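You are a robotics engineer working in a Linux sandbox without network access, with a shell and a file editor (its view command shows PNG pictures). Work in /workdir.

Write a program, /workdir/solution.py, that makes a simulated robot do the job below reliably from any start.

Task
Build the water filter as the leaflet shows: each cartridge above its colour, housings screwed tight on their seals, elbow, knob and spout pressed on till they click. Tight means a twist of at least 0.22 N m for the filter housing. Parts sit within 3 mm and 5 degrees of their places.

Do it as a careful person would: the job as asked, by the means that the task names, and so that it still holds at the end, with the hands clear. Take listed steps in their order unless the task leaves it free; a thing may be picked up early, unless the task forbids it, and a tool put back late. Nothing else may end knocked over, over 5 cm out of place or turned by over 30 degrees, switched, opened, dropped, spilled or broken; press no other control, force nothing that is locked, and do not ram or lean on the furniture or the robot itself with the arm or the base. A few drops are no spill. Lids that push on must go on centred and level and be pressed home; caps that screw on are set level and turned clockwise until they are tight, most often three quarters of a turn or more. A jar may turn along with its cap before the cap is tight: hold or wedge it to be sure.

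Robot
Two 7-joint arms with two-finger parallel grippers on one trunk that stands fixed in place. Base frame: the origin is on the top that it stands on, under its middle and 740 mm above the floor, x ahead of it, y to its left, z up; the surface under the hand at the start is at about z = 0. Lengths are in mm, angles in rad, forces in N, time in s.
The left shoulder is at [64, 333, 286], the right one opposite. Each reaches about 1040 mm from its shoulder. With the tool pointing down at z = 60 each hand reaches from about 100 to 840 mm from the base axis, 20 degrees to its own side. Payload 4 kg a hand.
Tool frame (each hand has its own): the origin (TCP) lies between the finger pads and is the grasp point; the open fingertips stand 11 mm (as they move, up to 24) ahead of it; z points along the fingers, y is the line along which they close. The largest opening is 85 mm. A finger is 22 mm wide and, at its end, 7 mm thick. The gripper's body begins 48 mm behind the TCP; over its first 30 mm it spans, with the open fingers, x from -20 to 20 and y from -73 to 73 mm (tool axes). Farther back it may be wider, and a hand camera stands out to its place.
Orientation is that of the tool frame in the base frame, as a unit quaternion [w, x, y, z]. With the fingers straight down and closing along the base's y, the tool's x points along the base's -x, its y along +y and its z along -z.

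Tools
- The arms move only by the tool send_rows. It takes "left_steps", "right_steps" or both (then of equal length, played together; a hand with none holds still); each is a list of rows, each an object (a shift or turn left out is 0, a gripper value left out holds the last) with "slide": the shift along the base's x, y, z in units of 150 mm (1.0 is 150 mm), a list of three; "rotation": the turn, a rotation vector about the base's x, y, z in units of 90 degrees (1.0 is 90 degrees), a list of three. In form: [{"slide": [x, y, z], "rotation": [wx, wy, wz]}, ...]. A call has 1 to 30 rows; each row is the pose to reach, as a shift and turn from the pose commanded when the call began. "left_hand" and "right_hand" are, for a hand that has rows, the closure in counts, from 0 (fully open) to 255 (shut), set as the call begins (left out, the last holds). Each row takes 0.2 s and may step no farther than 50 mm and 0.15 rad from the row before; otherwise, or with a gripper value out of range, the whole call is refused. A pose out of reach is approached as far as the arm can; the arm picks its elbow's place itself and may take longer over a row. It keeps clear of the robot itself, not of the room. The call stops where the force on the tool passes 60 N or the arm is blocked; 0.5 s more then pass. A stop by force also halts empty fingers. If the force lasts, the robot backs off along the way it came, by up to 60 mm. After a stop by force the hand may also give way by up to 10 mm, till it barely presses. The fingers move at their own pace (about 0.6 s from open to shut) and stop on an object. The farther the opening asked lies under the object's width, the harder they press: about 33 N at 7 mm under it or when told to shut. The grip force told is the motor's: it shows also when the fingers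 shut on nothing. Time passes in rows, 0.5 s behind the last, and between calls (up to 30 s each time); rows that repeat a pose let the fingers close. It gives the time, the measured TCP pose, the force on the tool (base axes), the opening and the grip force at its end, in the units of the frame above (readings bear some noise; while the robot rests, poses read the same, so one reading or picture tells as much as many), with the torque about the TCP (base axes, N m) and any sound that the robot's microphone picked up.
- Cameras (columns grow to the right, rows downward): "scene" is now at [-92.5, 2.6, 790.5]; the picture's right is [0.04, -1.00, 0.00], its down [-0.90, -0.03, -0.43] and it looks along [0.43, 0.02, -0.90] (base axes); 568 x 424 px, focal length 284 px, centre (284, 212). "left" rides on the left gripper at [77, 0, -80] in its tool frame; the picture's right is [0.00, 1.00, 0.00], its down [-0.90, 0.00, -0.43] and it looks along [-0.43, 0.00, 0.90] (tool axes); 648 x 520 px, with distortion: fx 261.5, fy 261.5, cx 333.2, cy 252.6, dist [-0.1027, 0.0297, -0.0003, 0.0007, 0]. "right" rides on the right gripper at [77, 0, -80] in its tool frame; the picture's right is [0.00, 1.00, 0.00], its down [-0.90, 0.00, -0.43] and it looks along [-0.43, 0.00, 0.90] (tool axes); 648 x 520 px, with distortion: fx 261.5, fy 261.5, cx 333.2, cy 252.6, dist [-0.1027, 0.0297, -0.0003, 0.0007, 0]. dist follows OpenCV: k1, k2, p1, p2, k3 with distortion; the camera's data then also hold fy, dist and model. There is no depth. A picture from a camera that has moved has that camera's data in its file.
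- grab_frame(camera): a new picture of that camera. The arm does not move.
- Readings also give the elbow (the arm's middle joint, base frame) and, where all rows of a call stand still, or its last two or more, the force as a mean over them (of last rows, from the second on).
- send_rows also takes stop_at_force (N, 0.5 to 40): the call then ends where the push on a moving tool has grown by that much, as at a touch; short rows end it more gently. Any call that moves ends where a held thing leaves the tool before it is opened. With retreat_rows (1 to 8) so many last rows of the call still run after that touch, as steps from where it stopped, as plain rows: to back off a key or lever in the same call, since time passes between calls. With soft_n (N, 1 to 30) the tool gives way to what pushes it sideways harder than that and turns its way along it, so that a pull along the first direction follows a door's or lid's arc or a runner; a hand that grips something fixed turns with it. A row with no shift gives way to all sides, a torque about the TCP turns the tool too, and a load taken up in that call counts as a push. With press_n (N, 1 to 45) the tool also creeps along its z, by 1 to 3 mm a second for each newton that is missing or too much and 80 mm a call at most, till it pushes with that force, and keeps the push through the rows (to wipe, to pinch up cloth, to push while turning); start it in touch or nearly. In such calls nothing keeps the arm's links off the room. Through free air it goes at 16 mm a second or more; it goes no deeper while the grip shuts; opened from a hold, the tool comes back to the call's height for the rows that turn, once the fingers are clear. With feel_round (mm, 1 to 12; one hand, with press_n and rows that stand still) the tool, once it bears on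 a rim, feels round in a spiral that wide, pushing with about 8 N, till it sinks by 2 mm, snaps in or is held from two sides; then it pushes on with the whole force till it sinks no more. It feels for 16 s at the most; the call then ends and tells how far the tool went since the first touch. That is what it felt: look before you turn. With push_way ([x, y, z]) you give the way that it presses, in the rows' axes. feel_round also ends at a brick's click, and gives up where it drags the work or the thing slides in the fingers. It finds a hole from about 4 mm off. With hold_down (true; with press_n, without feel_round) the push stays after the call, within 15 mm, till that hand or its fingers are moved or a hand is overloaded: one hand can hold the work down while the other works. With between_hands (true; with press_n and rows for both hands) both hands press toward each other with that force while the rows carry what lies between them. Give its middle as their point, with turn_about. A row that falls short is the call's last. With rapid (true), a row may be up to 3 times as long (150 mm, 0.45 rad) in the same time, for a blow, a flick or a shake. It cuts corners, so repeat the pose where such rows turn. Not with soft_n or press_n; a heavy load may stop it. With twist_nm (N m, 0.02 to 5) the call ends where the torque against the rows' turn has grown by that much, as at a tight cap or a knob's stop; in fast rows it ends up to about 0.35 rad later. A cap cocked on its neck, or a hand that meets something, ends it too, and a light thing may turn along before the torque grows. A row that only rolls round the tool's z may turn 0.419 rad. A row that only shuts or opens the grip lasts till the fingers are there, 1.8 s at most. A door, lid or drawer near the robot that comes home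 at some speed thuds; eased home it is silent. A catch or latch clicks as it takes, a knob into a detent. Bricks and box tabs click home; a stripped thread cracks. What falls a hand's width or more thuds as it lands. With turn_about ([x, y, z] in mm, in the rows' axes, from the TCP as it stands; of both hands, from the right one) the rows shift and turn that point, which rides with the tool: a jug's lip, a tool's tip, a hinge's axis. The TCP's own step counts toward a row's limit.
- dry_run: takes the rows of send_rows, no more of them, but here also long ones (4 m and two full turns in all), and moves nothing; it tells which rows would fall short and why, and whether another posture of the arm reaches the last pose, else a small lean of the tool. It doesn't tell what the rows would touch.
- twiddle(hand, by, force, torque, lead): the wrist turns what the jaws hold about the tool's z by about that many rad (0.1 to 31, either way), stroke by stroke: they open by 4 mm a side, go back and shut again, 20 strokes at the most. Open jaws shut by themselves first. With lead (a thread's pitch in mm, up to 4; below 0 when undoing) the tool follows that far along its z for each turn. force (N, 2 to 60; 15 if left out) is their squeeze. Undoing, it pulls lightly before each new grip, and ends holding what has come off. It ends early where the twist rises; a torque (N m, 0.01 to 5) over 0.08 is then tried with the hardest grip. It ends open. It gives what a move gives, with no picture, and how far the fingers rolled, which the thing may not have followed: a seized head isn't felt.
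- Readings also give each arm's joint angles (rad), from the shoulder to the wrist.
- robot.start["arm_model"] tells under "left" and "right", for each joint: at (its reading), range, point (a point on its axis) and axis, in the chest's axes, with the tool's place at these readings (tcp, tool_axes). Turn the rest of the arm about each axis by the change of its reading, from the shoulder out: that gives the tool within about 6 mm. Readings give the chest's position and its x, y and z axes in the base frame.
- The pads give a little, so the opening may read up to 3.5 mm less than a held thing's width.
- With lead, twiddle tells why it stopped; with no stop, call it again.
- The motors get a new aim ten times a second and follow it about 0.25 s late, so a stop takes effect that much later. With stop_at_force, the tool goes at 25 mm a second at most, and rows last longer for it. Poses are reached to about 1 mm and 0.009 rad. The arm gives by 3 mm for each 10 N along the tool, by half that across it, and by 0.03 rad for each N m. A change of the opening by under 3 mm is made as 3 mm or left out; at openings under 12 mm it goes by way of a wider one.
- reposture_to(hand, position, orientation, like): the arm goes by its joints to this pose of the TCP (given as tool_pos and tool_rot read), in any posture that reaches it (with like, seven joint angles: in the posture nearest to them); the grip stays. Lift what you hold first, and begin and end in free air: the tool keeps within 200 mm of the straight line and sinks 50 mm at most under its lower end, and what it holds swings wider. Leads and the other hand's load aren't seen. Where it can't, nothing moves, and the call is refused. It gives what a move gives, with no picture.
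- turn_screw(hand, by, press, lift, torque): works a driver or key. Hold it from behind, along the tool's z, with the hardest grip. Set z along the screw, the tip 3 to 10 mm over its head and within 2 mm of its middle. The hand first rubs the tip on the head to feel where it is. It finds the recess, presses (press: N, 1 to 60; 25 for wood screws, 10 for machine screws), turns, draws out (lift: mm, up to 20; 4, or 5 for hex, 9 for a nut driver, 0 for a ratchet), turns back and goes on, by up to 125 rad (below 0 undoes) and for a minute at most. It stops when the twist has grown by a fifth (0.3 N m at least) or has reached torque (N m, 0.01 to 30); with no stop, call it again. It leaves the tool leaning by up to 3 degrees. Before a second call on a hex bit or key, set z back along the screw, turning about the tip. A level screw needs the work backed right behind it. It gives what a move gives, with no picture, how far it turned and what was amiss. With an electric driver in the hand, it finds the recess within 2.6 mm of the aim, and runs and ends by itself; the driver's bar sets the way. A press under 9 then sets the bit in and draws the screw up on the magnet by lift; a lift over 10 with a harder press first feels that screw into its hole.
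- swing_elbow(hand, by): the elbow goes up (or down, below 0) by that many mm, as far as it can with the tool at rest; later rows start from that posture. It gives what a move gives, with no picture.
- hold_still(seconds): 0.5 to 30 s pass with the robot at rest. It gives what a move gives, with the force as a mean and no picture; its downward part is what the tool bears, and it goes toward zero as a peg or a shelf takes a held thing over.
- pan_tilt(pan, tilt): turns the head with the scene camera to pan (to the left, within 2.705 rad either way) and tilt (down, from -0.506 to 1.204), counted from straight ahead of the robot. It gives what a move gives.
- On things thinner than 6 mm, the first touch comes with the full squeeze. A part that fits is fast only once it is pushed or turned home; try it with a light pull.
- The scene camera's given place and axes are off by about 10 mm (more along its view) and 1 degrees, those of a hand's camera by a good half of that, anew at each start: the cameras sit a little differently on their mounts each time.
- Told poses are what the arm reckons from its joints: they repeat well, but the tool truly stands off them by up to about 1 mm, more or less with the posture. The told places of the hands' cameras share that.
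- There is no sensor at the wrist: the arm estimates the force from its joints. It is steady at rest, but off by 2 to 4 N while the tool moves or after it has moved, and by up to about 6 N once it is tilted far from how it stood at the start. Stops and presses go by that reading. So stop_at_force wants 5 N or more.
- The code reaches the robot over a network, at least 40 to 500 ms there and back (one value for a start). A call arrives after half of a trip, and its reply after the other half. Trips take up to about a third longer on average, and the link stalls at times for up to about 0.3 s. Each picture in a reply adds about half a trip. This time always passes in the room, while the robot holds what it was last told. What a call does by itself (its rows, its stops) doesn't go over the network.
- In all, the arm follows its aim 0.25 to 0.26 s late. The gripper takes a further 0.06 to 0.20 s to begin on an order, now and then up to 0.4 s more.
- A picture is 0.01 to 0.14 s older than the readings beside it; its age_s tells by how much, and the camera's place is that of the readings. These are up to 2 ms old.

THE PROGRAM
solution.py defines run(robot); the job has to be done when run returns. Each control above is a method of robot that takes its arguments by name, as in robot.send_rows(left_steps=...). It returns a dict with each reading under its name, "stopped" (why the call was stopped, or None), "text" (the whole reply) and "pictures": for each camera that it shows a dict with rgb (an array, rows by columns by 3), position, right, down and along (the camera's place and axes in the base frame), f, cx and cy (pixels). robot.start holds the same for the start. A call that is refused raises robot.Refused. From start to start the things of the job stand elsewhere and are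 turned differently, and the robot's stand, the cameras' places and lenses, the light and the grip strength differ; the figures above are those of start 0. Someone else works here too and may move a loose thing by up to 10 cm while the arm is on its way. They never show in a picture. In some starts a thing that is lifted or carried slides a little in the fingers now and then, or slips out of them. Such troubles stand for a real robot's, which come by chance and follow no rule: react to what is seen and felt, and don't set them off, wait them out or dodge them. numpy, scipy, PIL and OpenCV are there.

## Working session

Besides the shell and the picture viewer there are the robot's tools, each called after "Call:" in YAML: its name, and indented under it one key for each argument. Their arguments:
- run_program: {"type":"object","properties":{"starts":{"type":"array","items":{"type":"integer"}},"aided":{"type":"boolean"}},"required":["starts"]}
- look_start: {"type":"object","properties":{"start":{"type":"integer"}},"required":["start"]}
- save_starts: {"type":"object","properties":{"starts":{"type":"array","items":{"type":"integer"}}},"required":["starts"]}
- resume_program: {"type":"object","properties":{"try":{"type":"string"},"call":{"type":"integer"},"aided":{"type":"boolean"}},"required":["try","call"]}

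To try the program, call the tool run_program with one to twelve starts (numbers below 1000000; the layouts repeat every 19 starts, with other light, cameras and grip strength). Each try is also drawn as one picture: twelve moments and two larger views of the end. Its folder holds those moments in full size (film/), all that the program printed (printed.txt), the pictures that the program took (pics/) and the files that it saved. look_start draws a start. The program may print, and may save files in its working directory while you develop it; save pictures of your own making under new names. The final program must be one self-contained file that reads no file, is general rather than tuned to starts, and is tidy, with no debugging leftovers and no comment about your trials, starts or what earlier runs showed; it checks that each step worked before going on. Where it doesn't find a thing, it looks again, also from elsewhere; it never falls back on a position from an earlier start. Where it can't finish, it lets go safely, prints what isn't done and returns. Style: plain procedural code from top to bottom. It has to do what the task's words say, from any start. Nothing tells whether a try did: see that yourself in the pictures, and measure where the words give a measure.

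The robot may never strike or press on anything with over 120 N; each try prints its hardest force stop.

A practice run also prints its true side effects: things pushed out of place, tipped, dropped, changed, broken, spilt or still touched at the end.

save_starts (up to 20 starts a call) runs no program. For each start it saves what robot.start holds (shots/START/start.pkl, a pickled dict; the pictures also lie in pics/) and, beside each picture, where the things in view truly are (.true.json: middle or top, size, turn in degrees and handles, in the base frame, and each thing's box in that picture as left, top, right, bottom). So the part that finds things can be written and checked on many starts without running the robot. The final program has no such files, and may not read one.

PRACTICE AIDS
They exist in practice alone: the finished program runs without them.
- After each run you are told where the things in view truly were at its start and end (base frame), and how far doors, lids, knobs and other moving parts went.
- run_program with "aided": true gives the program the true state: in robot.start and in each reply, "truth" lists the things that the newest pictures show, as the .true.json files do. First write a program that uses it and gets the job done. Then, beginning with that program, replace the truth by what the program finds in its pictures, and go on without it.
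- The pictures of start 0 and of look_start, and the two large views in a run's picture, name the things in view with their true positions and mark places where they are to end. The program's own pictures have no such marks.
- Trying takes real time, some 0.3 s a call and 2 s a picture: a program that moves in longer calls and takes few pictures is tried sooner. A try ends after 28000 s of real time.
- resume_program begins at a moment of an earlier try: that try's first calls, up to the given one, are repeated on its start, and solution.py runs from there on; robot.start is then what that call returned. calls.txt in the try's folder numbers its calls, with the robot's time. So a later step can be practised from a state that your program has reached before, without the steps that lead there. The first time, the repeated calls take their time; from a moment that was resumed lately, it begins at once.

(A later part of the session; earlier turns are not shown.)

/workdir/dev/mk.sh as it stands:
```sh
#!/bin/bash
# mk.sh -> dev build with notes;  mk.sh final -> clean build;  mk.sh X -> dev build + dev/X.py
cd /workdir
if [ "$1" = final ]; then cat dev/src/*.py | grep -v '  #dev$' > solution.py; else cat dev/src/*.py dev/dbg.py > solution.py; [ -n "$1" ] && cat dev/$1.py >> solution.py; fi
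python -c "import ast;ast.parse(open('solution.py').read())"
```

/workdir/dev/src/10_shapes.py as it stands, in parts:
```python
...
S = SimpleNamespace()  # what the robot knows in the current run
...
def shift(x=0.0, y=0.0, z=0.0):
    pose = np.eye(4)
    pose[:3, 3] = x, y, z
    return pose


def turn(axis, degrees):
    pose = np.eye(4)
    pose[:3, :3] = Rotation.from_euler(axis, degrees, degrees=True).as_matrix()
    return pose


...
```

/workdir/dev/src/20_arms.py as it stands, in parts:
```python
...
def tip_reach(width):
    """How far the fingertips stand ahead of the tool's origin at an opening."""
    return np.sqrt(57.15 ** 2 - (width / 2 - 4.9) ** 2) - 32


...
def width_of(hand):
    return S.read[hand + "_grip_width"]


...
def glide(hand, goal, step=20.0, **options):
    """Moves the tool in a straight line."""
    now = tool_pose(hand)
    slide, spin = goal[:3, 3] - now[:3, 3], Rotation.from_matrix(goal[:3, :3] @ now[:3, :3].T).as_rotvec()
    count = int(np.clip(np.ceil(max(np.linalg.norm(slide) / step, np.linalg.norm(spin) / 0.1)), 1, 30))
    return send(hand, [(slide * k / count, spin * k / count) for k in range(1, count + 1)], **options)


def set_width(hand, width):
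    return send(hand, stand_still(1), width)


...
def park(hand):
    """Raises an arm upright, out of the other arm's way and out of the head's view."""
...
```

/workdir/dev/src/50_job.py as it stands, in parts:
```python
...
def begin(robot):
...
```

Call:
resume_program:
  try: "028_start0"
  call: 254
  aided: true

```text
start 0: the program ran to its end; ended at 813 s after 102 calls; force stops 0; side effects: none; picture: runs/037_start0/film.png
truly, at the start (base frame, mm): housing seal middle [253.0, 78.0, 19.0], turned -89.0 degrees; sediment cartridge middle [411.0, -310.0, 40.0], turned 155.0 degrees; housing seal middle [254.0, -7.0, 19.0], turned -89.0 degrees; carbon cartridge middle [97.0, 16.0, 40.0], turned 74.0 degrees; housing seal middle [255.0, -92.0, 19.0], turned -89.0 degrees; mineral cartridge middle [263.0, -244.0, 40.0], turned -15.0 degrees; filter housing middle [437.0, 371.0, 26.0], turned -2.0 degrees; filter housing middle [345.0, 261.0, 26.0], turned 100.0 degrees; filter housing middle [239.0, 303.0, 26.0], turned 94.0 degrees; inlet elbow middle [169.0, -48.0, 8.0], turned 158.0 degrees; valve knob middle [473.0, -189.0, 12.0], turned 31.0 degrees; swivel spout middle [452.0, -253.0, 9.0], turned -77.0 degrees; filter base middle [365.0, 10.0, 25.0], turned -90.0 degrees; seal board middle [254.0, -7.0, 12.0], turned -89.0 degrees; filter leaflet middle [610.0, 123.0, 133.0], turned -87.0 degrees; tap cover middle [400.0, -385.0, 19.0], turned -90.0 degrees
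truly, at the end (base frame, mm): housing seal middle [365.0, 10.0, 37.0], turned -122.0 degrees; sediment cartridge middle [364.0, 95.0, 74.0], turned -166.0 degrees; housing seal middle [365.0, 95.0, 36.0], turned -61.0 degrees; carbon cartridge middle [365.0, 10.0, 74.0], turned -17.0 degrees; housing seal middle [365.0, -75.0, 37.0], turned -92.0 degrees; mineral cartridge middle [365.0, -75.0, 74.0], turned 5.0 degrees; filter housing middle [437.0, 371.0, 26.0], turned -2.0 degrees; filter housing middle [365.0, 95.0, 85.0], turned -14.0 degrees; filter housing middle [239.0, 303.0, 26.0], turned 94.0 degrees; inlet elbow middle [169.0, -48.0, 8.0], turned 158.0 degrees; valve knob middle [473.0, -189.0, 12.0], turned 31.0 degrees; swivel spout middle [452.0, -253.0, 9.0], turned -77.0 degrees; filter base middle [365.0, 10.0, 25.0], turned -90.0 degrees; seal board middle [254.0, -6.0, 12.0], turned -89.0 degrees; filter leaflet middle [610.0, 123.0, 133.0], turned -87.0 degrees
None 12.2 [(365.0, 85.0, 20.0), (365.0, 25.0, -90.0)] [0.915, 0.684, -0.052, 1.496, 0.04, 0.962, -0.616]
50.4 32.4
0 101.4 0.08  [(365.0, 85.0, 14.0), (365.0, 25.0, -90.0)]
1 95.6 0.13  [(365.0, 85.0, 8.0), (365.0, 25.0, -90.0)]
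2 94.3 0.05  [(365.0, 85.0, 7.0), (365.0, 25.0, -90.0)]
3 93.0 -0.02  [(365.0, 85.0, 5.0), (365.0, 25.0, -90.0)]
4 91.8 0.09  [(365.0, 85.0, 4.0), (365.0, 25.0, -90.0)]
5 90.4 -0.04  [(365.0, 85.0, 2.0), (365.0, 25.0, -90.0)]
6 89.1 0.0  [(365.0, 85.0, 1.0), (365.0, 25.0, -90.0)]
7 88.2 0.09  [(365.0, 85.0, 0.0), (365.0, 25.0, -90.0)]
8 86.7 -0.02  [(365.0, 85.0, -1.0), (365.0, 25.0, -90.0)]
9 85.5 0.21  [(365.0, 85.0, -2.0), (365.0, 25.0, -90.0)]
10 84.3 0.26  [(365.0, 85.0, -4.0), (365.0, 25.0, -90.0)]
11 83.1 0.08  [(365.0, 85.0, -5.0), (365.0, 25.0, -90.0)]
12 81.6 0.07  [(365.0, 85.0, -6.0), (365.0, 25.0, -90.0)]
13 80.5 0.29  [(365.0, 85.0, -8.0), (365.0, 25.0, -90.0)]
14 79.4 -0.15  [(365.0, 85.0, -9.0), (365.0, 25.0, -90.0)]
15 78.1 -0.34  [(365.0, 85.0, -10.0), (365.0, 25.0, -90.0)]
16 76.9 0.69  [(365.0, 85.0, -11.0), (365.0, 25.0, -90.0)]
17 76.0 0.67  [(365.0, 85.0, -12.0), (365.0, 25.0, -90.0)]
18 74.5 -0.03  [(365.0, 85.0, -13.0), (365.0, 25.0, -90.0)]
19 73.6 0.05  [(365.0, 85.0, -14.0), (365.0, 25.0, -90.0)]
20 72.2 1.02  [(365.0, 85.0, -14.0), (365.0, 25.0, -90.0)]
21 70.7 0.24  [(365.0, 85.0, -14.0), (365.0, 25.0, -90.0)]
22 69.4 0.74  [(365.0, 85.0, -14.0), (365.0, 25.0, -90.0)]
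23 68.2 -0.11  [(365.0, 85.0, -14.0), (365.0, 25.0, -90.0)]
24 66.9 -0.23  [(365.0, 85.0, -14.0), (365.0, 25.0, -90.0)]
25 65.7 -0.34  [(365.0, 85.0, -14.0), (365.0, 25.0, -90.0)]
26 64.0 -0.33  [(365.0, 85.0, -15.0), (365.0, 25.0, -90.0)]
27 62.7 -0.42  [(365.0, 85.0, -15.0), (365.0, 25.0, -90.0)]
28 61.5 0.64  [(365.0, 85.0, -15.0), (365.0, 25.0, -90.0)]
29 60.3 0.03  [(365.0, 85.0, -15.0), (365.0, 25.0, -90.0)]
30 59.0 0.47  [(365.0, 85.0, -15.0), (365.0, 25.0, -90.0)]
31 57.5 0.31  [(365.0, 85.0, -15.0), (365.0, 25.0, -90.0)]
[(365.0, 85.0, -14.0), (365.0, 25.0, -90.0)]
```

```bash
cd /workdir; awk '/mounts/{f=1} f' runs/028_start16/dbg.txt | cut -c1-200 | head -75; awk '/mounts/{f=1} f' runs/028_start0/dbg.txt runs/028_start1/dbg.txt | grep -E 'flat|seated seal|move seal' | cut -c1-200
```

```text
  38 p038   93.5 mounts {'scene': array([0., 0., 0., 0., 0., 0.]), 'left': array([-2.84, -2.75, 10.52,  0.54,  0.68,  0.04]), 'right': array([ 2.52, -2.63,  8.95,  0.82,  0.22,  0.41])} wall 810.0
  44 p044  138.3 bars [-0.27 -0.69 -0.48] [0.08 0.04 0.32] [1. 1. 1.]
  44 p044  138.3 move seal left (1, 0, 180, 0) open 18.0 last True cost 11.5
  48 p048  149.1 confirm seal 0.98 at 258.2,341.0,18.5 tilt 0.0 yaw -1.7 | err 0.2,1.0,-0.5 true tilt 0 yaw -86.0
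  50 p050  151.3 confirm seal 0.91 at 258.2,341.1,18.5 tilt 0.0 yaw -4.6 | err 0.2,1.1,-0.5 true tilt 0 yaw -86.0
  52 p050  154.5   send_rows left {'left_hand': 255} p [280.8, 325.3, 41.5] F [0.8, 1.3, -0.1] w 7.2   
  53 p053  154.5 confirm seal 0.88 at 258.4,340.7,19.5 tilt 0.2 yaw -5.2 | err 0.4,0.7,0.5 true tilt 0 yaw -86.0
  53 p053  154.5 looks seal 0.87 at 258.4,340.5,19.6 tilt 0.4 yaw -5.2 | err 0.4,0.5,0.6 true tilt 0 yaw -86.0
  55 p055  157.1 held 0 prior seal 0.89 at 258.2,340.8,69.4 tilt 0.2 yaw -5.1 | err 0.2,0.8,1.4 true tilt 0 yaw -86.0
  57 p057  159.4 held 0 prior seal 0.98 at 364.7,445.6,88.2 tilt 0.1 yaw -0.1 | err 0.7,0.6,1.2 true tilt 0 yaw -81.0
  57 p057  159.4 confirm filter base 0.83 at 365.2,360.6,25.0 tilt 0.0 yaw 0.0 | err 0.2,0.6,-0.0 true tilt 0 yaw -90.0
  60 p060  162.0 held 0 prior seal 0.86 at 365.3,445.3,61.4 tilt 0.1 yaw -0.1 | err 0.3,0.3,1.4 true tilt 0 yaw -81.0
  60 p060  162.0 confirm filter base 0.80 at 365.2,360.6,25.0 tilt 0.0 yaw -0.0 | err 0.2,0.6,-0.0 true tilt 0 yaw -90.0
  66 p066  168.1 flat seal 1.00 at 365.2,445.6,36.5 tilt 0.0 yaw -0.0 | err 0.2,0.6,-0.5 true tilt 0 yaw -81.0
  67 p067  168.1 confirm filter base 0.86 at 365.1,360.6,25.0 tilt 0.0 yaw -0.0 | err 0.1,0.6,0.0 true tilt 0 yaw -90.0
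  67 p067  168.1 seated seal 0.99 at 365.6,445.9,36.1 tilt 0.2 yaw 0.3 | err 0.6,0.9,-0.9 true tilt 0 yaw -81.0
  67 p067  168.1 move seal left (1, 0, 180, 0) open 18.0 last True cost 10.4
  70 p070  173.4 confirm seal 0.89 at 250.9,425.7,18.5 tilt 0.0 yaw 3.7 | err -0.1,0.7,-0.5 true tilt 0 yaw -86.0
  72 p072  175.5 confirm seal 0.89 at 251.2,425.5,18.5 tilt 0.0 yaw 2.1 | err 0.2,0.5,-0.5 true tilt 0 yaw -86.0
  74 p072  178.7   send_rows left {'left_hand': 255} p [273.5, 440.0, 40.8] F [1.1, 1.1, -1.6] w 7.2   
  75 p075  178.7 confirm seal 0.66 at 248.5,426.2,18.6 tilt 0.2 yaw 0.8 | err -2.5,1.2,-0.4 true tilt 1 yaw -86.0
  75 p075  178.7 looks seal 0.87 at 249.8,425.6,18.9 tilt 2.4 yaw 1.9 | err -1.2,0.6,-0.1 true tilt 1 yaw -86.0
  77 p077  181.3 held 0 prior seal 0.97 at 248.3,425.6,69.6 tilt 0.2 yaw 0.8 | err -2.7,1.6,-0.4 true tilt 1 yaw -86.0
  79 p079  183.5 held 0 prior seal 0.95 at 365.9,360.9,88.1 tilt 0.1 yaw -60.0 | err 0.9,2.9,0.1 true tilt 2 yaw -147.0
  79 p079  183.5 confirm filter base 0.85 at 365.8,360.4,25.0 tilt 0.0 yaw -0.0 | err 0.8,0.4,0.0 true tilt 0 yaw -90.0
  82 p082  186.2 held 0 prior seal 0.91 at 365.0,359.9,61.5 tilt 0.1 yaw -60.0 | err -0.0,2.9,-0.5 true tilt 2 yaw -147.0
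  82 p082  186.2 confirm filter base 0.92 at 365.2,360.5,25.0 tilt 0.0 yaw 0.0 | err 0.2,0.5,0.0 true tilt 0 yaw -90.0
  88 p088  192.1 flat seal 0.89 at 365.2,360.5,36.5 tilt 0.0 yaw -60.0 | err 0.2,2.5,-9.5 true tilt 21 yaw -147.0
  89 p089  192.1 confirm filter base 0.88 at 365.4,360.5,25.0 tilt 0.0 yaw 0.0 | err 0.4,0.5,0.0 true tilt 0 yaw -90.0
  89 p089  192.1 seated seal 0.84 at 365.4,361.6,36.4 tilt 0.3 yaw -59.2 | err 0.4,3.6,-9.6 true tilt 21 yaw -147.0
  89 p089  192.1 move seal right (0, 0, 180, 0) open 18.0 last True cost 6.1
  96 p096  205.6 confirm seal 0.76 at 263.9,255.8,18.5 tilt 0.0 yaw 1.0 | err -0.1,0.8,-0.5 true tilt 0 yaw -86.0
  98 p098  207.8 confirm seal 0.77 at 264.2,255.8,18.5 tilt 0.0 yaw -0.8 | err 0.2,0.8,-0.5 true tilt 0 yaw -86.0
 100 p098  211.2   send_rows right {'right_hand': 255} p [263.4, 233.3, 41.7] F [-1.7, -0.1, 1.1] w 7.2   
 101 p101  211.2 confirm seal 0.57 at 265.3,257.2,18.7 tilt 0.6 yaw -1.5 | err 0.3,1.2,-0.3 true tilt 0 yaw -88.0
 101 p101  211.2 looks seal 0.67 at 264.7,256.7,19.3 tilt 0.7 yaw -1.3 | err -0.3,0.7,0.3 true tilt 0 yaw -88.0
 103 p103  213.8 held 1 prior seal 0.22 at 265.1,257.0,68.8 tilt 0.6 yaw -1.5 | err 1.1,1.0,2.8 true tilt 6 yaw -87.0
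 103 p103  213.8 SLID seal 0.78 at 265.1,256.8,66.9 tilt 5.6 yaw -1.4 | err 1.1,0.8,0.9 true tilt 6 yaw -87.0
 105 p105  216.0 held 1 prior seal 0.61 at 365.8,276.3,88.3 tilt 0.2 yaw -29.9 | err 1.8,0.3,0.3 true tilt 3 yaw -116.0
 105 p105  216.0 SLID seal 0.97 at 365.1,276.5,87.8 tilt 4.2 yaw -29.4 | err 1.1,0.5,-0.2 true tilt 3 yaw -116.0
 105 p105  216.0 confirm filter base 0.82 at 365.0,360.4,25.0 tilt 0.0 yaw -0.0 | err -0.0,0.4,0.0 true tilt 0 yaw -90.0
 108 p108  219.1 held 0 prior seal 0.91 at 364.6,275.4,60.0 tilt 0.2 yaw -29.7 | err 0.6,0.4,0.0 true tilt 1 yaw -116.0
 108 p108  219.1 confirm filter base 0.73 at 364.7,360.1,25.0 tilt 0.0 yaw -0.0 | err -0.3,0.1,0.0 true tilt 0 yaw -90.0
 111 p108  222.2   send_rows right {} p [351.0, 253.2, 76.4] F [-1.3, -0.6, -0.9] w 0.0  stopped in row 3 (right hand): the held thing left the tool; the commanded pose is now the measured one 
 111 p108  222.2 SETBACK the seal slipped out of the fingers
 121 p121  238.0 confirm filter base 0.87 at 365.4,360.5,25.0 tilt 0.0 yaw -0.1 | err 0.4,0.5,0.0 true tilt 0 yaw -90.0
 121 p121  238.0 confirm seal board 0.85 at 257.5,341.3,12.0 tilt 0.0 yaw 4.2 | err -0.5,1.3,0.0 true tilt 0 yaw -86.0
 121 p121  238.0 confirm housing 0.83 at 102.0,540.1,26.3 tilt 91.7 yaw 172.5 | err -1.0,2.1,0.3 true tilt 92 yaw 83.0
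 121 p121  238.0 confirm white cartridge 0.67 at 161.2,334.3,40.0 tilt 0.0 yaw -2.2 | err -0.8,0.3,0.0 true tilt 0 yaw -50.0
 121 p121  238.0 confirm elbow 0.93 at 461.7,425.0,9.2 tilt 90.0 yaw 179.6 | err 0.7,1.0,1.2 true tilt 90 yaw 178.0
 154 p154  332.9 confirm filter base 0.90 at 365.2,360.4,25.0 tilt 0.0 yaw -0.1 | err 0.2,0.4,0.0 true tilt 0 yaw -90.0
 154 p154  332.9 confirm seal board 0.84 at 257.3,341.3,12.0 tilt 0.0 yaw 4.2 | err -0.7,1.3,0.0 true tilt 0 yaw -86.0
 154 p154  332.9 confirm housing 0.82 at 304.7,667.1,26.3 tilt 91.7 yaw -164.1 | err -0.3,2.1,0.3 true tilt 92 yaw 106.0
 154 p154  332.9 confirm housing 0.90 at 187.3,702.6,26.3 tilt 91.7 yaw 175.4 | err 0.3,1.6,0.3 true tilt 92 yaw 85.0
 154 p154  332.9 confirm housing 0.94 at 102.3,539.1,26.3 tilt 91.7 yaw 172.7 | err -0.7,1.1,0.3 true tilt 92 yaw 83.0
 154 p154  332.9 confirm orange cartridge 0.90 at 131.6,-37.8,40.0 tilt 0.0 yaw 1.8 | err -0.4,0.2,0.0 true tilt 0 yaw -131.0
 154 p154  332.9 confirm black cartridge 0.73 at 300.3,129.3,40.0 tilt 0.0 yaw -0.3 | err -0.7,0.3,0.0 true tilt 0 yaw 108.0
 154 p154  332.9 confirm white cartridge 0.76 at 161.5,334.4,40.0 tilt 0.0 yaw -1.8 | err -0.5,0.4,0.0 true tilt 0 yaw -50.0
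 154 p154  332.9 confirm knob 0.94 at 441.5,62.8,11.5 tilt 0.0 yaw -0.0 | err -0.5,0.8,-0.5 true tilt 0 yaw -48.0
 154 p154  332.9 confirm elbow 0.95 at 461.3,424.8,9.2 tilt 90.0 yaw 179.2 | err 0.3,0.8,1.2 true tilt 90 yaw 178.0
 154 p154  332.9 confirm spout 0.70 at 368.0,28.0,9.2 tilt 92.6 yaw 43.8 | err 1.0,-0.0,0.2 true tilt 94 yaw -35.0
 154 p154  332.9 SETBACK the seal was not found
 160 p160  357.0 confirm filter base 0.87 at 365.2,360.3,25.0 tilt 0.0 yaw -0.0 | err 0.2,0.3,0.0 true tilt 0 yaw -90.0
 160 p160  357.0 confirm orange cartridge 0.79 at 131.3,-38.5,40.0 tilt 0.0 yaw 0.2 | err -0.7,-0.5,0.0 true tilt 0 yaw -131.0
 160 p160  357.0 confirm black cartridge 0.72 at 300.2,128.5,40.0 tilt 0.0 yaw 1.0 | err -0.8,-0.5,0.0 true tilt 0 yaw 108.0
 160 p160  357.0 confirm white cartridge 0.65 at 161.5,334.1,40.0 tilt 0.0 yaw -4.8 | err -0.5,0.1,0.0 true tilt 0 yaw -50.0
 160 p160  357.0 confirm knob 1.00 at 442.0,62.1,11.5 tilt 0.0 yaw 0.0 | err 0.0,0.1,-0.5 true tilt 0 yaw -48.0
 160 p160  357.0 confirm elbow 0.92 at 461.6,425.1,9.3 tilt 90.0 yaw 179.0 | err 0.6,1.1,1.3 true tilt 90 yaw 178.0
 160 p160  357.0 confirm spout 0.60 at 367.1,27.1,9.2 tilt 92.9 yaw 43.7 | err 0.1,-0.9,0.2 true tilt 94 yaw -35.0
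 190 p190  445.9 confirm filter base 0.89 at 364.9,360.3,25.0 tilt 0.0 yaw 0.0 | err -0.1,0.3,0.0 true tilt 0 yaw -90.0
 190 p190  445.9 confirm seal board 0.88 at 257.2,341.1,12.0 tilt 0.0 yaw 4.2 | err -0.8,1.1,0.0 true tilt 0 yaw -86.0
 190 p190  445.9 confirm housing 0.94 at 304.5,666.6,26.3 tilt 91.7 yaw -164.2 | err -0.5,1.6,0.3 true tilt 92 yaw 106.0
 190 p190  445.9 confirm housing 0.93 at 187.2,702.3,26.3 tilt 91.7 yaw 175.3 | err 0.2,1.3,0.3 true tilt 92 yaw 85.0
 190 p190  445.9 confirm housing 0.84 at 102.4,539.1,26.3 tilt 91.7 yaw 172.5 | err -0.6,1.1,0.3 true tilt 92 yaw 83.0
 190 p190  445.9 confirm orange cartridge 0.86 at 131.6,-37.8,40.0 tilt 0.0 yaw 0.2 | err -0.4,0.2,0.0 true tilt 0 yaw -131.0
  40 p040  171.7 move seal left (0, 0, 0, 0) open 18.0 last True cost 5.6
  61 p061  204.9 flat seal 0.78 at 364.7,94.8,36.5 tilt 0.0 yaw 30.0 | err -0.3,-0.2,-8.5 true tilt 13 yaw -58.0
  67 p067  216.8 seated seal 1.00 at 364.2,95.4,36.4 tilt 0.2 yaw 29.3 | err -0.8,-0.6,-0.6 true tilt 0 yaw -58.0
  67 p067  216.8 move seal right (0, 0, 180, 0) open 18.0 last True cost 5.9
  91 p091  258.1 flat seal 0.69 at 364.7,11.2,36.5 tilt 0.0 yaw -29.9 | err 0.7,1.2,-9.5 true tilt 16 yaw -122.0
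  97 p097  270.1 seated seal 0.72 at 366.7,10.9,36.3 tilt 0.8 yaw -29.4 | err 1.7,0.9,-8.7 true tilt 14 yaw -122.0
  97 p097  270.1 move seal left (0, 0, 180, 0) open 18.0 last True cost 5.9
 121 p121  310.4 flat seal 0.79 at 364.2,-76.0,36.5 tilt 0.0 yaw 0.2 | err -0.8,0.0,-8.5 true tilt 17 yaw -88.0
 127 p127  322.2 seated seal 0.82 at 364.1,-74.1,36.5 tilt 0.5 yaw -0.0 | err -0.9,0.9,-7.5 true tilt 17 yaw -88.0
  44 p044  184.5 move seal right (0, 0, 0, 0) open 18.0 last True cost 6.1
  69 p069  219.8 flat seal 0.75 at 265.1,95.5,36.5 tilt 0.0 yaw -30.1 | err 0.1,-0.5,-8.5 true tilt 16 yaw -121.0
  75 p075  229.7 seated seal 0.67 at 265.5,94.2,36.8 tilt 0.4 yaw -30.2 | err 0.5,-0.8,-8.2 true tilt 15 yaw -120.0
  75 p075  229.7 move seal left (0, 0, 180, 0) open 18.0 last True cost 5.9
 100 p100  264.1 flat seal 0.80 at 265.1,10.5,36.5 tilt 0.0 yaw 29.9 | err 0.1,0.5,-7.5 true tilt 16 yaw -67.0
 106 p106  274.3 seated seal 0.98 at 264.3,11.5,35.8 tilt 0.1 yaw 29.6 | err 0.3,0.5,-1.2 true tilt 0 yaw -66.0
 106 p106  274.3 move seal left (0, 0, 0, 0) open 18.0 last True cost 5.4
 127 p127  298.5 flat seal 0.83 at 264.8,-75.0,36.5 tilt 0.0 yaw 0.0 | err 0.8,-0.0,-8.5 true tilt 19 yaw -93.0
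 133 p133  308.1 seated seal 0.82 at 264.8,-72.8,36.1 tilt 0.4 yaw -0.1 | err 0.8,2.2,-8.9 true tilt 17 yaw -94.0
```

```bash
cd /workdir
cat > dev/x1.py <<'E'

def _run(robot):
    begin(robot); S.wall=2000; S.furniture=[]; h='right'
    def tr(p):
        t=robot.grab_frame(camera=h)['truth']; t=[u for u in t if u['name']=='housing seal']
        u=min(t,key=lambda u:np.linalg.norm(np.subtract(u['centre'][:2],p[:2]))); return u['centre'],u['tilt'],u['size']
    park('left')
    def at(x,y,z,w): return shift(x,y,z)@turn('z',-90)@turn('y',180)@shift(z=-tip_reach(w))
    for (x,y),(nx,ny),w,off in (((253,78),(365,95),51.5,(0,0)),((254,-7),(365,10),50,(0,0)),((255,-92),(365,-75),47,(0,0))):
        set_width(h,66); glide(h,at(x,y,80,53)); glide(h,at(x,y,16.3,53),8)
        set_width(h,w); print('w',w,width_of(h),S.read[h+'_grip_force'],tr((x,y)))
        glide(h,at(x,y,70,53),8); print(' up',width_of(h),S.read[h+'_grip_force'],tr((x,y)))
        glide(h,at(nx+off[0],ny+off[1],70,53)); glide(h,at(nx+off[0],ny+off[1],53,53),5); print(' over',tr((nx,ny)))
        for z in (49,45,40,34.5):
            r=glide(h,at(nx+off[0],ny+off[1],z,53),1.5); print('  ',z,r[h+'_tool_pos'],r[h+'_contact_force'],width_of(h),r['stopped'],tr((nx,ny)))
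        set_width(h,62); glide(h,at(nx,ny,80,53),8); print(' end',tr((nx,ny)))
E
dev/mk.sh x1
```

```text
(no output)
```

Call:
run_program:
  starts: [0]
  aided: true

```text
start 0: the program crashed; ended at 2 s after 1 calls; force stops 0; side effects: none; picture: runs/038_start0/film.png
truly, at the start (base frame, mm): housing seal middle [253.0, 78.0, 19.0], turned -89.0 degrees; sediment cartridge middle [411.0, -310.0, 40.0], turned 155.0 degrees; housing seal middle [254.0, -7.0, 19.0], turned -89.0 degrees; carbon cartridge middle [97.0, 16.0, 40.0], turned 74.0 degrees; housing seal middle [255.0, -92.0, 19.0], turned -89.0 degrees; mineral cartridge middle [263.0, -244.0, 40.0], turned -15.0 degrees; filter housing middle [437.0, 371.0, 26.0], turned -2.0 degrees; filter housing middle [345.0, 261.0, 26.0], turned 100.0 degrees; filter housing middle [239.0, 303.0, 26.0], turned 94.0 degrees; inlet elbow middle [169.0, -48.0, 8.0], turned 158.0 degrees; valve knob middle [473.0, -189.0, 12.0], turned 31.0 degrees; swivel spout middle [452.0, -253.0, 9.0], turned -77.0 degrees; filter base middle [365.0, 10.0, 25.0], turned -90.0 degrees; seal board middle [254.0, -7.0, 12.0], turned -89.0 degrees; filter leaflet middle [610.0, 123.0, 133.0], turned -87.0 degrees; tap cover middle [400.0, -385.0, 19.0], turned -90.0 degrees
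truly, at the end (base frame, mm): housing seal middle [253.0, 78.0, 19.0], turned -89.0 degrees; sediment cartridge middle [411.0, -310.0, 40.0], turned 155.0 degrees; housing seal middle [254.0, -7.0, 19.0], turned -89.0 degrees; carbon cartridge middle [97.0, 16.0, 40.0], turned 74.0 degrees; housing seal middle [255.0, -92.0, 19.0], turned -89.0 degrees; mineral cartridge middle [263.0, -244.0, 40.0], turned -15.0 degrees; filter housing middle [437.0, 371.0, 26.0], turned -2.0 degrees; filter housing middle [345.0, 261.0, 26.0], turned 100.0 degrees; filter housing middle [239.0, 303.0, 26.0], turned 94.0 degrees; inlet elbow middle [169.0, -48.0, 8.0], turned 158.0 degrees; valve knob middle [473.0, -189.0, 12.0], turned 31.0 degrees; swivel spout middle [452.0, -253.0, 9.0], turned -77.0 degrees; filter base middle [365.0, 10.0, 25.0], turned -90.0 degrees; seal board middle [254.0, -7.0, 12.0], turned -89.0 degrees; filter leaflet middle [610.0, 123.0, 133.0], turned -87.0 degrees; tap cover middle [400.0, -385.0, 19.0], turned -90.0 degrees
real 1 cpu 1
Traceback (most recent call last):
  File "solution.py", line 1851, in run
    try: _run(Rec(robot))
         ~~~~^^^^^^^^^^^^
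  File "solution.py", line 1860, in _run
    park('left')
    ~~~~^^^^^^^^
  File "solution.py", line 546, in park
    follow_route(hand, rows[np.argmin(cost)])
    ~~~~~~~~~~~~^^^^^^^^^^^^^^^^^^^^^^^^^^^^^
  File "solution.py", line 530, in follow_route
    swing_to(hand, joints, pose)
    ~~~~~~~~^^^^^^^^^^^^^^^^^^^^
  File "solution.py", line 517, in swing_to
    raise Setback(reply["stopped"])
<run_path>.Setback: stopped (left hand): the arm was blocked (hand on something outside); the commanded pose is now the measured one
```

```bash
cd /workdir; ls dev dev/src; cat dev/mk.sh; cat dev/x1.py; wc dev/src/*
```

```text
dev:
a1.py
a2.py
a3.py
a4.py
a5.py
a6.py
aid.py
b1.py
b2.py
ba1.py
dbg.py
e1.py
e2.py
e3.py
e4.py
e5.py
e6.py
ed.py
fing.pkl
fing.py
k0.py
lib0.py
mk.sh
mont.py
o1.txt
o2.txt
sf.py
sf2.pkl
sf3.pkl
sf3.py
src
src_025
survey_only.py
t1.py
t2.py
t3.py
v0.py
worlds
wrap.py
x1.py

dev/src:
10_shapes.py
20_arms.py
30_pictures.py
32_fit.py
34_find.py
36_survey.py
40_plan.py
50_job.py
#!/bin/bash
# mk.sh -> dev build with notes;  mk.sh final -> clean build;  mk.sh X -> dev build + dev/X.py
cd /workdir
if [ "$1" = final ]; then cat dev/src/*.py | grep -v '  #dev$' > solution.py; else cat dev/src/*.py dev/dbg.py > solution.py; [ -n "$1" ] && cat dev/$1.py >> solution.py; fi
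python -c "import ast;ast.parse(open('solution.py').read())"

def _run(robot):
    begin(robot); S.wall=2000; S.furniture=[]; h='right'
    def tr(p):
        t=robot.grab_frame(camera=h)['truth']; t=[u for u in t if u['name']=='housing seal']
        u=min(t,key=lambda u:np.linalg.norm(np.subtract(u['centre'][:2],p[:2]))); return u['centre'],u['tilt'],u['size']
    park('left')
    def at(x,y,z,w): return shift(x,y,z)@turn('z',-90)@turn('y',180)@shift(z=-tip_reach(w))
    for (x,y),(nx,ny),w,off in (((253,78),(365,95),51.5,(0,0)),((254,-7),(365,10),50,(0,0)),((255,-92),(365,-75),47,(0,0))):
        set_width(h,66); glide(h,at(x,y,80,53)); glide(h,at(x,y,16.3,53),8)
        set_width(h,w); print('w',w,width_of(h),S.read[h+'_grip_force'],tr((x,y)))
        glide(h,at(x,y,70,53),8); print(' up',width_of(h),S.read[h+'_grip_force'],tr((x,y)))
        glide(h,at(nx+off[0],ny+off[1],70,53)); glide(h,at(nx+off[0],ny+off[1],53,53),5); print(' over',tr((nx,ny)))
        for z in (49,45,40,34.5):
            r=glide(h,at(nx+off[0],ny+off[1],z,53),1.5); print('  ',z,r[h+'_tool_pos'],r[h+'_contact_force'],width_of(h),r['stopped'],tr((nx,ny)))
        set_width(h,62); glide(h,at(nx,ny,80,53),8); print(' end',tr((nx,ny)))
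  167   893  6587 dev/src/10_shapes.py
  397  2514 18535 dev/src/20_arms.py
   98   654  5301 dev/src/30_pictures.py
  200  1456 11514 dev/src/32_fit.py
  180  1235  9481 dev/src/34_find.py
  192  1216  9554 dev/src/36_survey.py
  207  1593 11644 dev/src/40_plan.py
  363  1851 15381 dev/src/50_job.py
 1804 11412 87997 total
```

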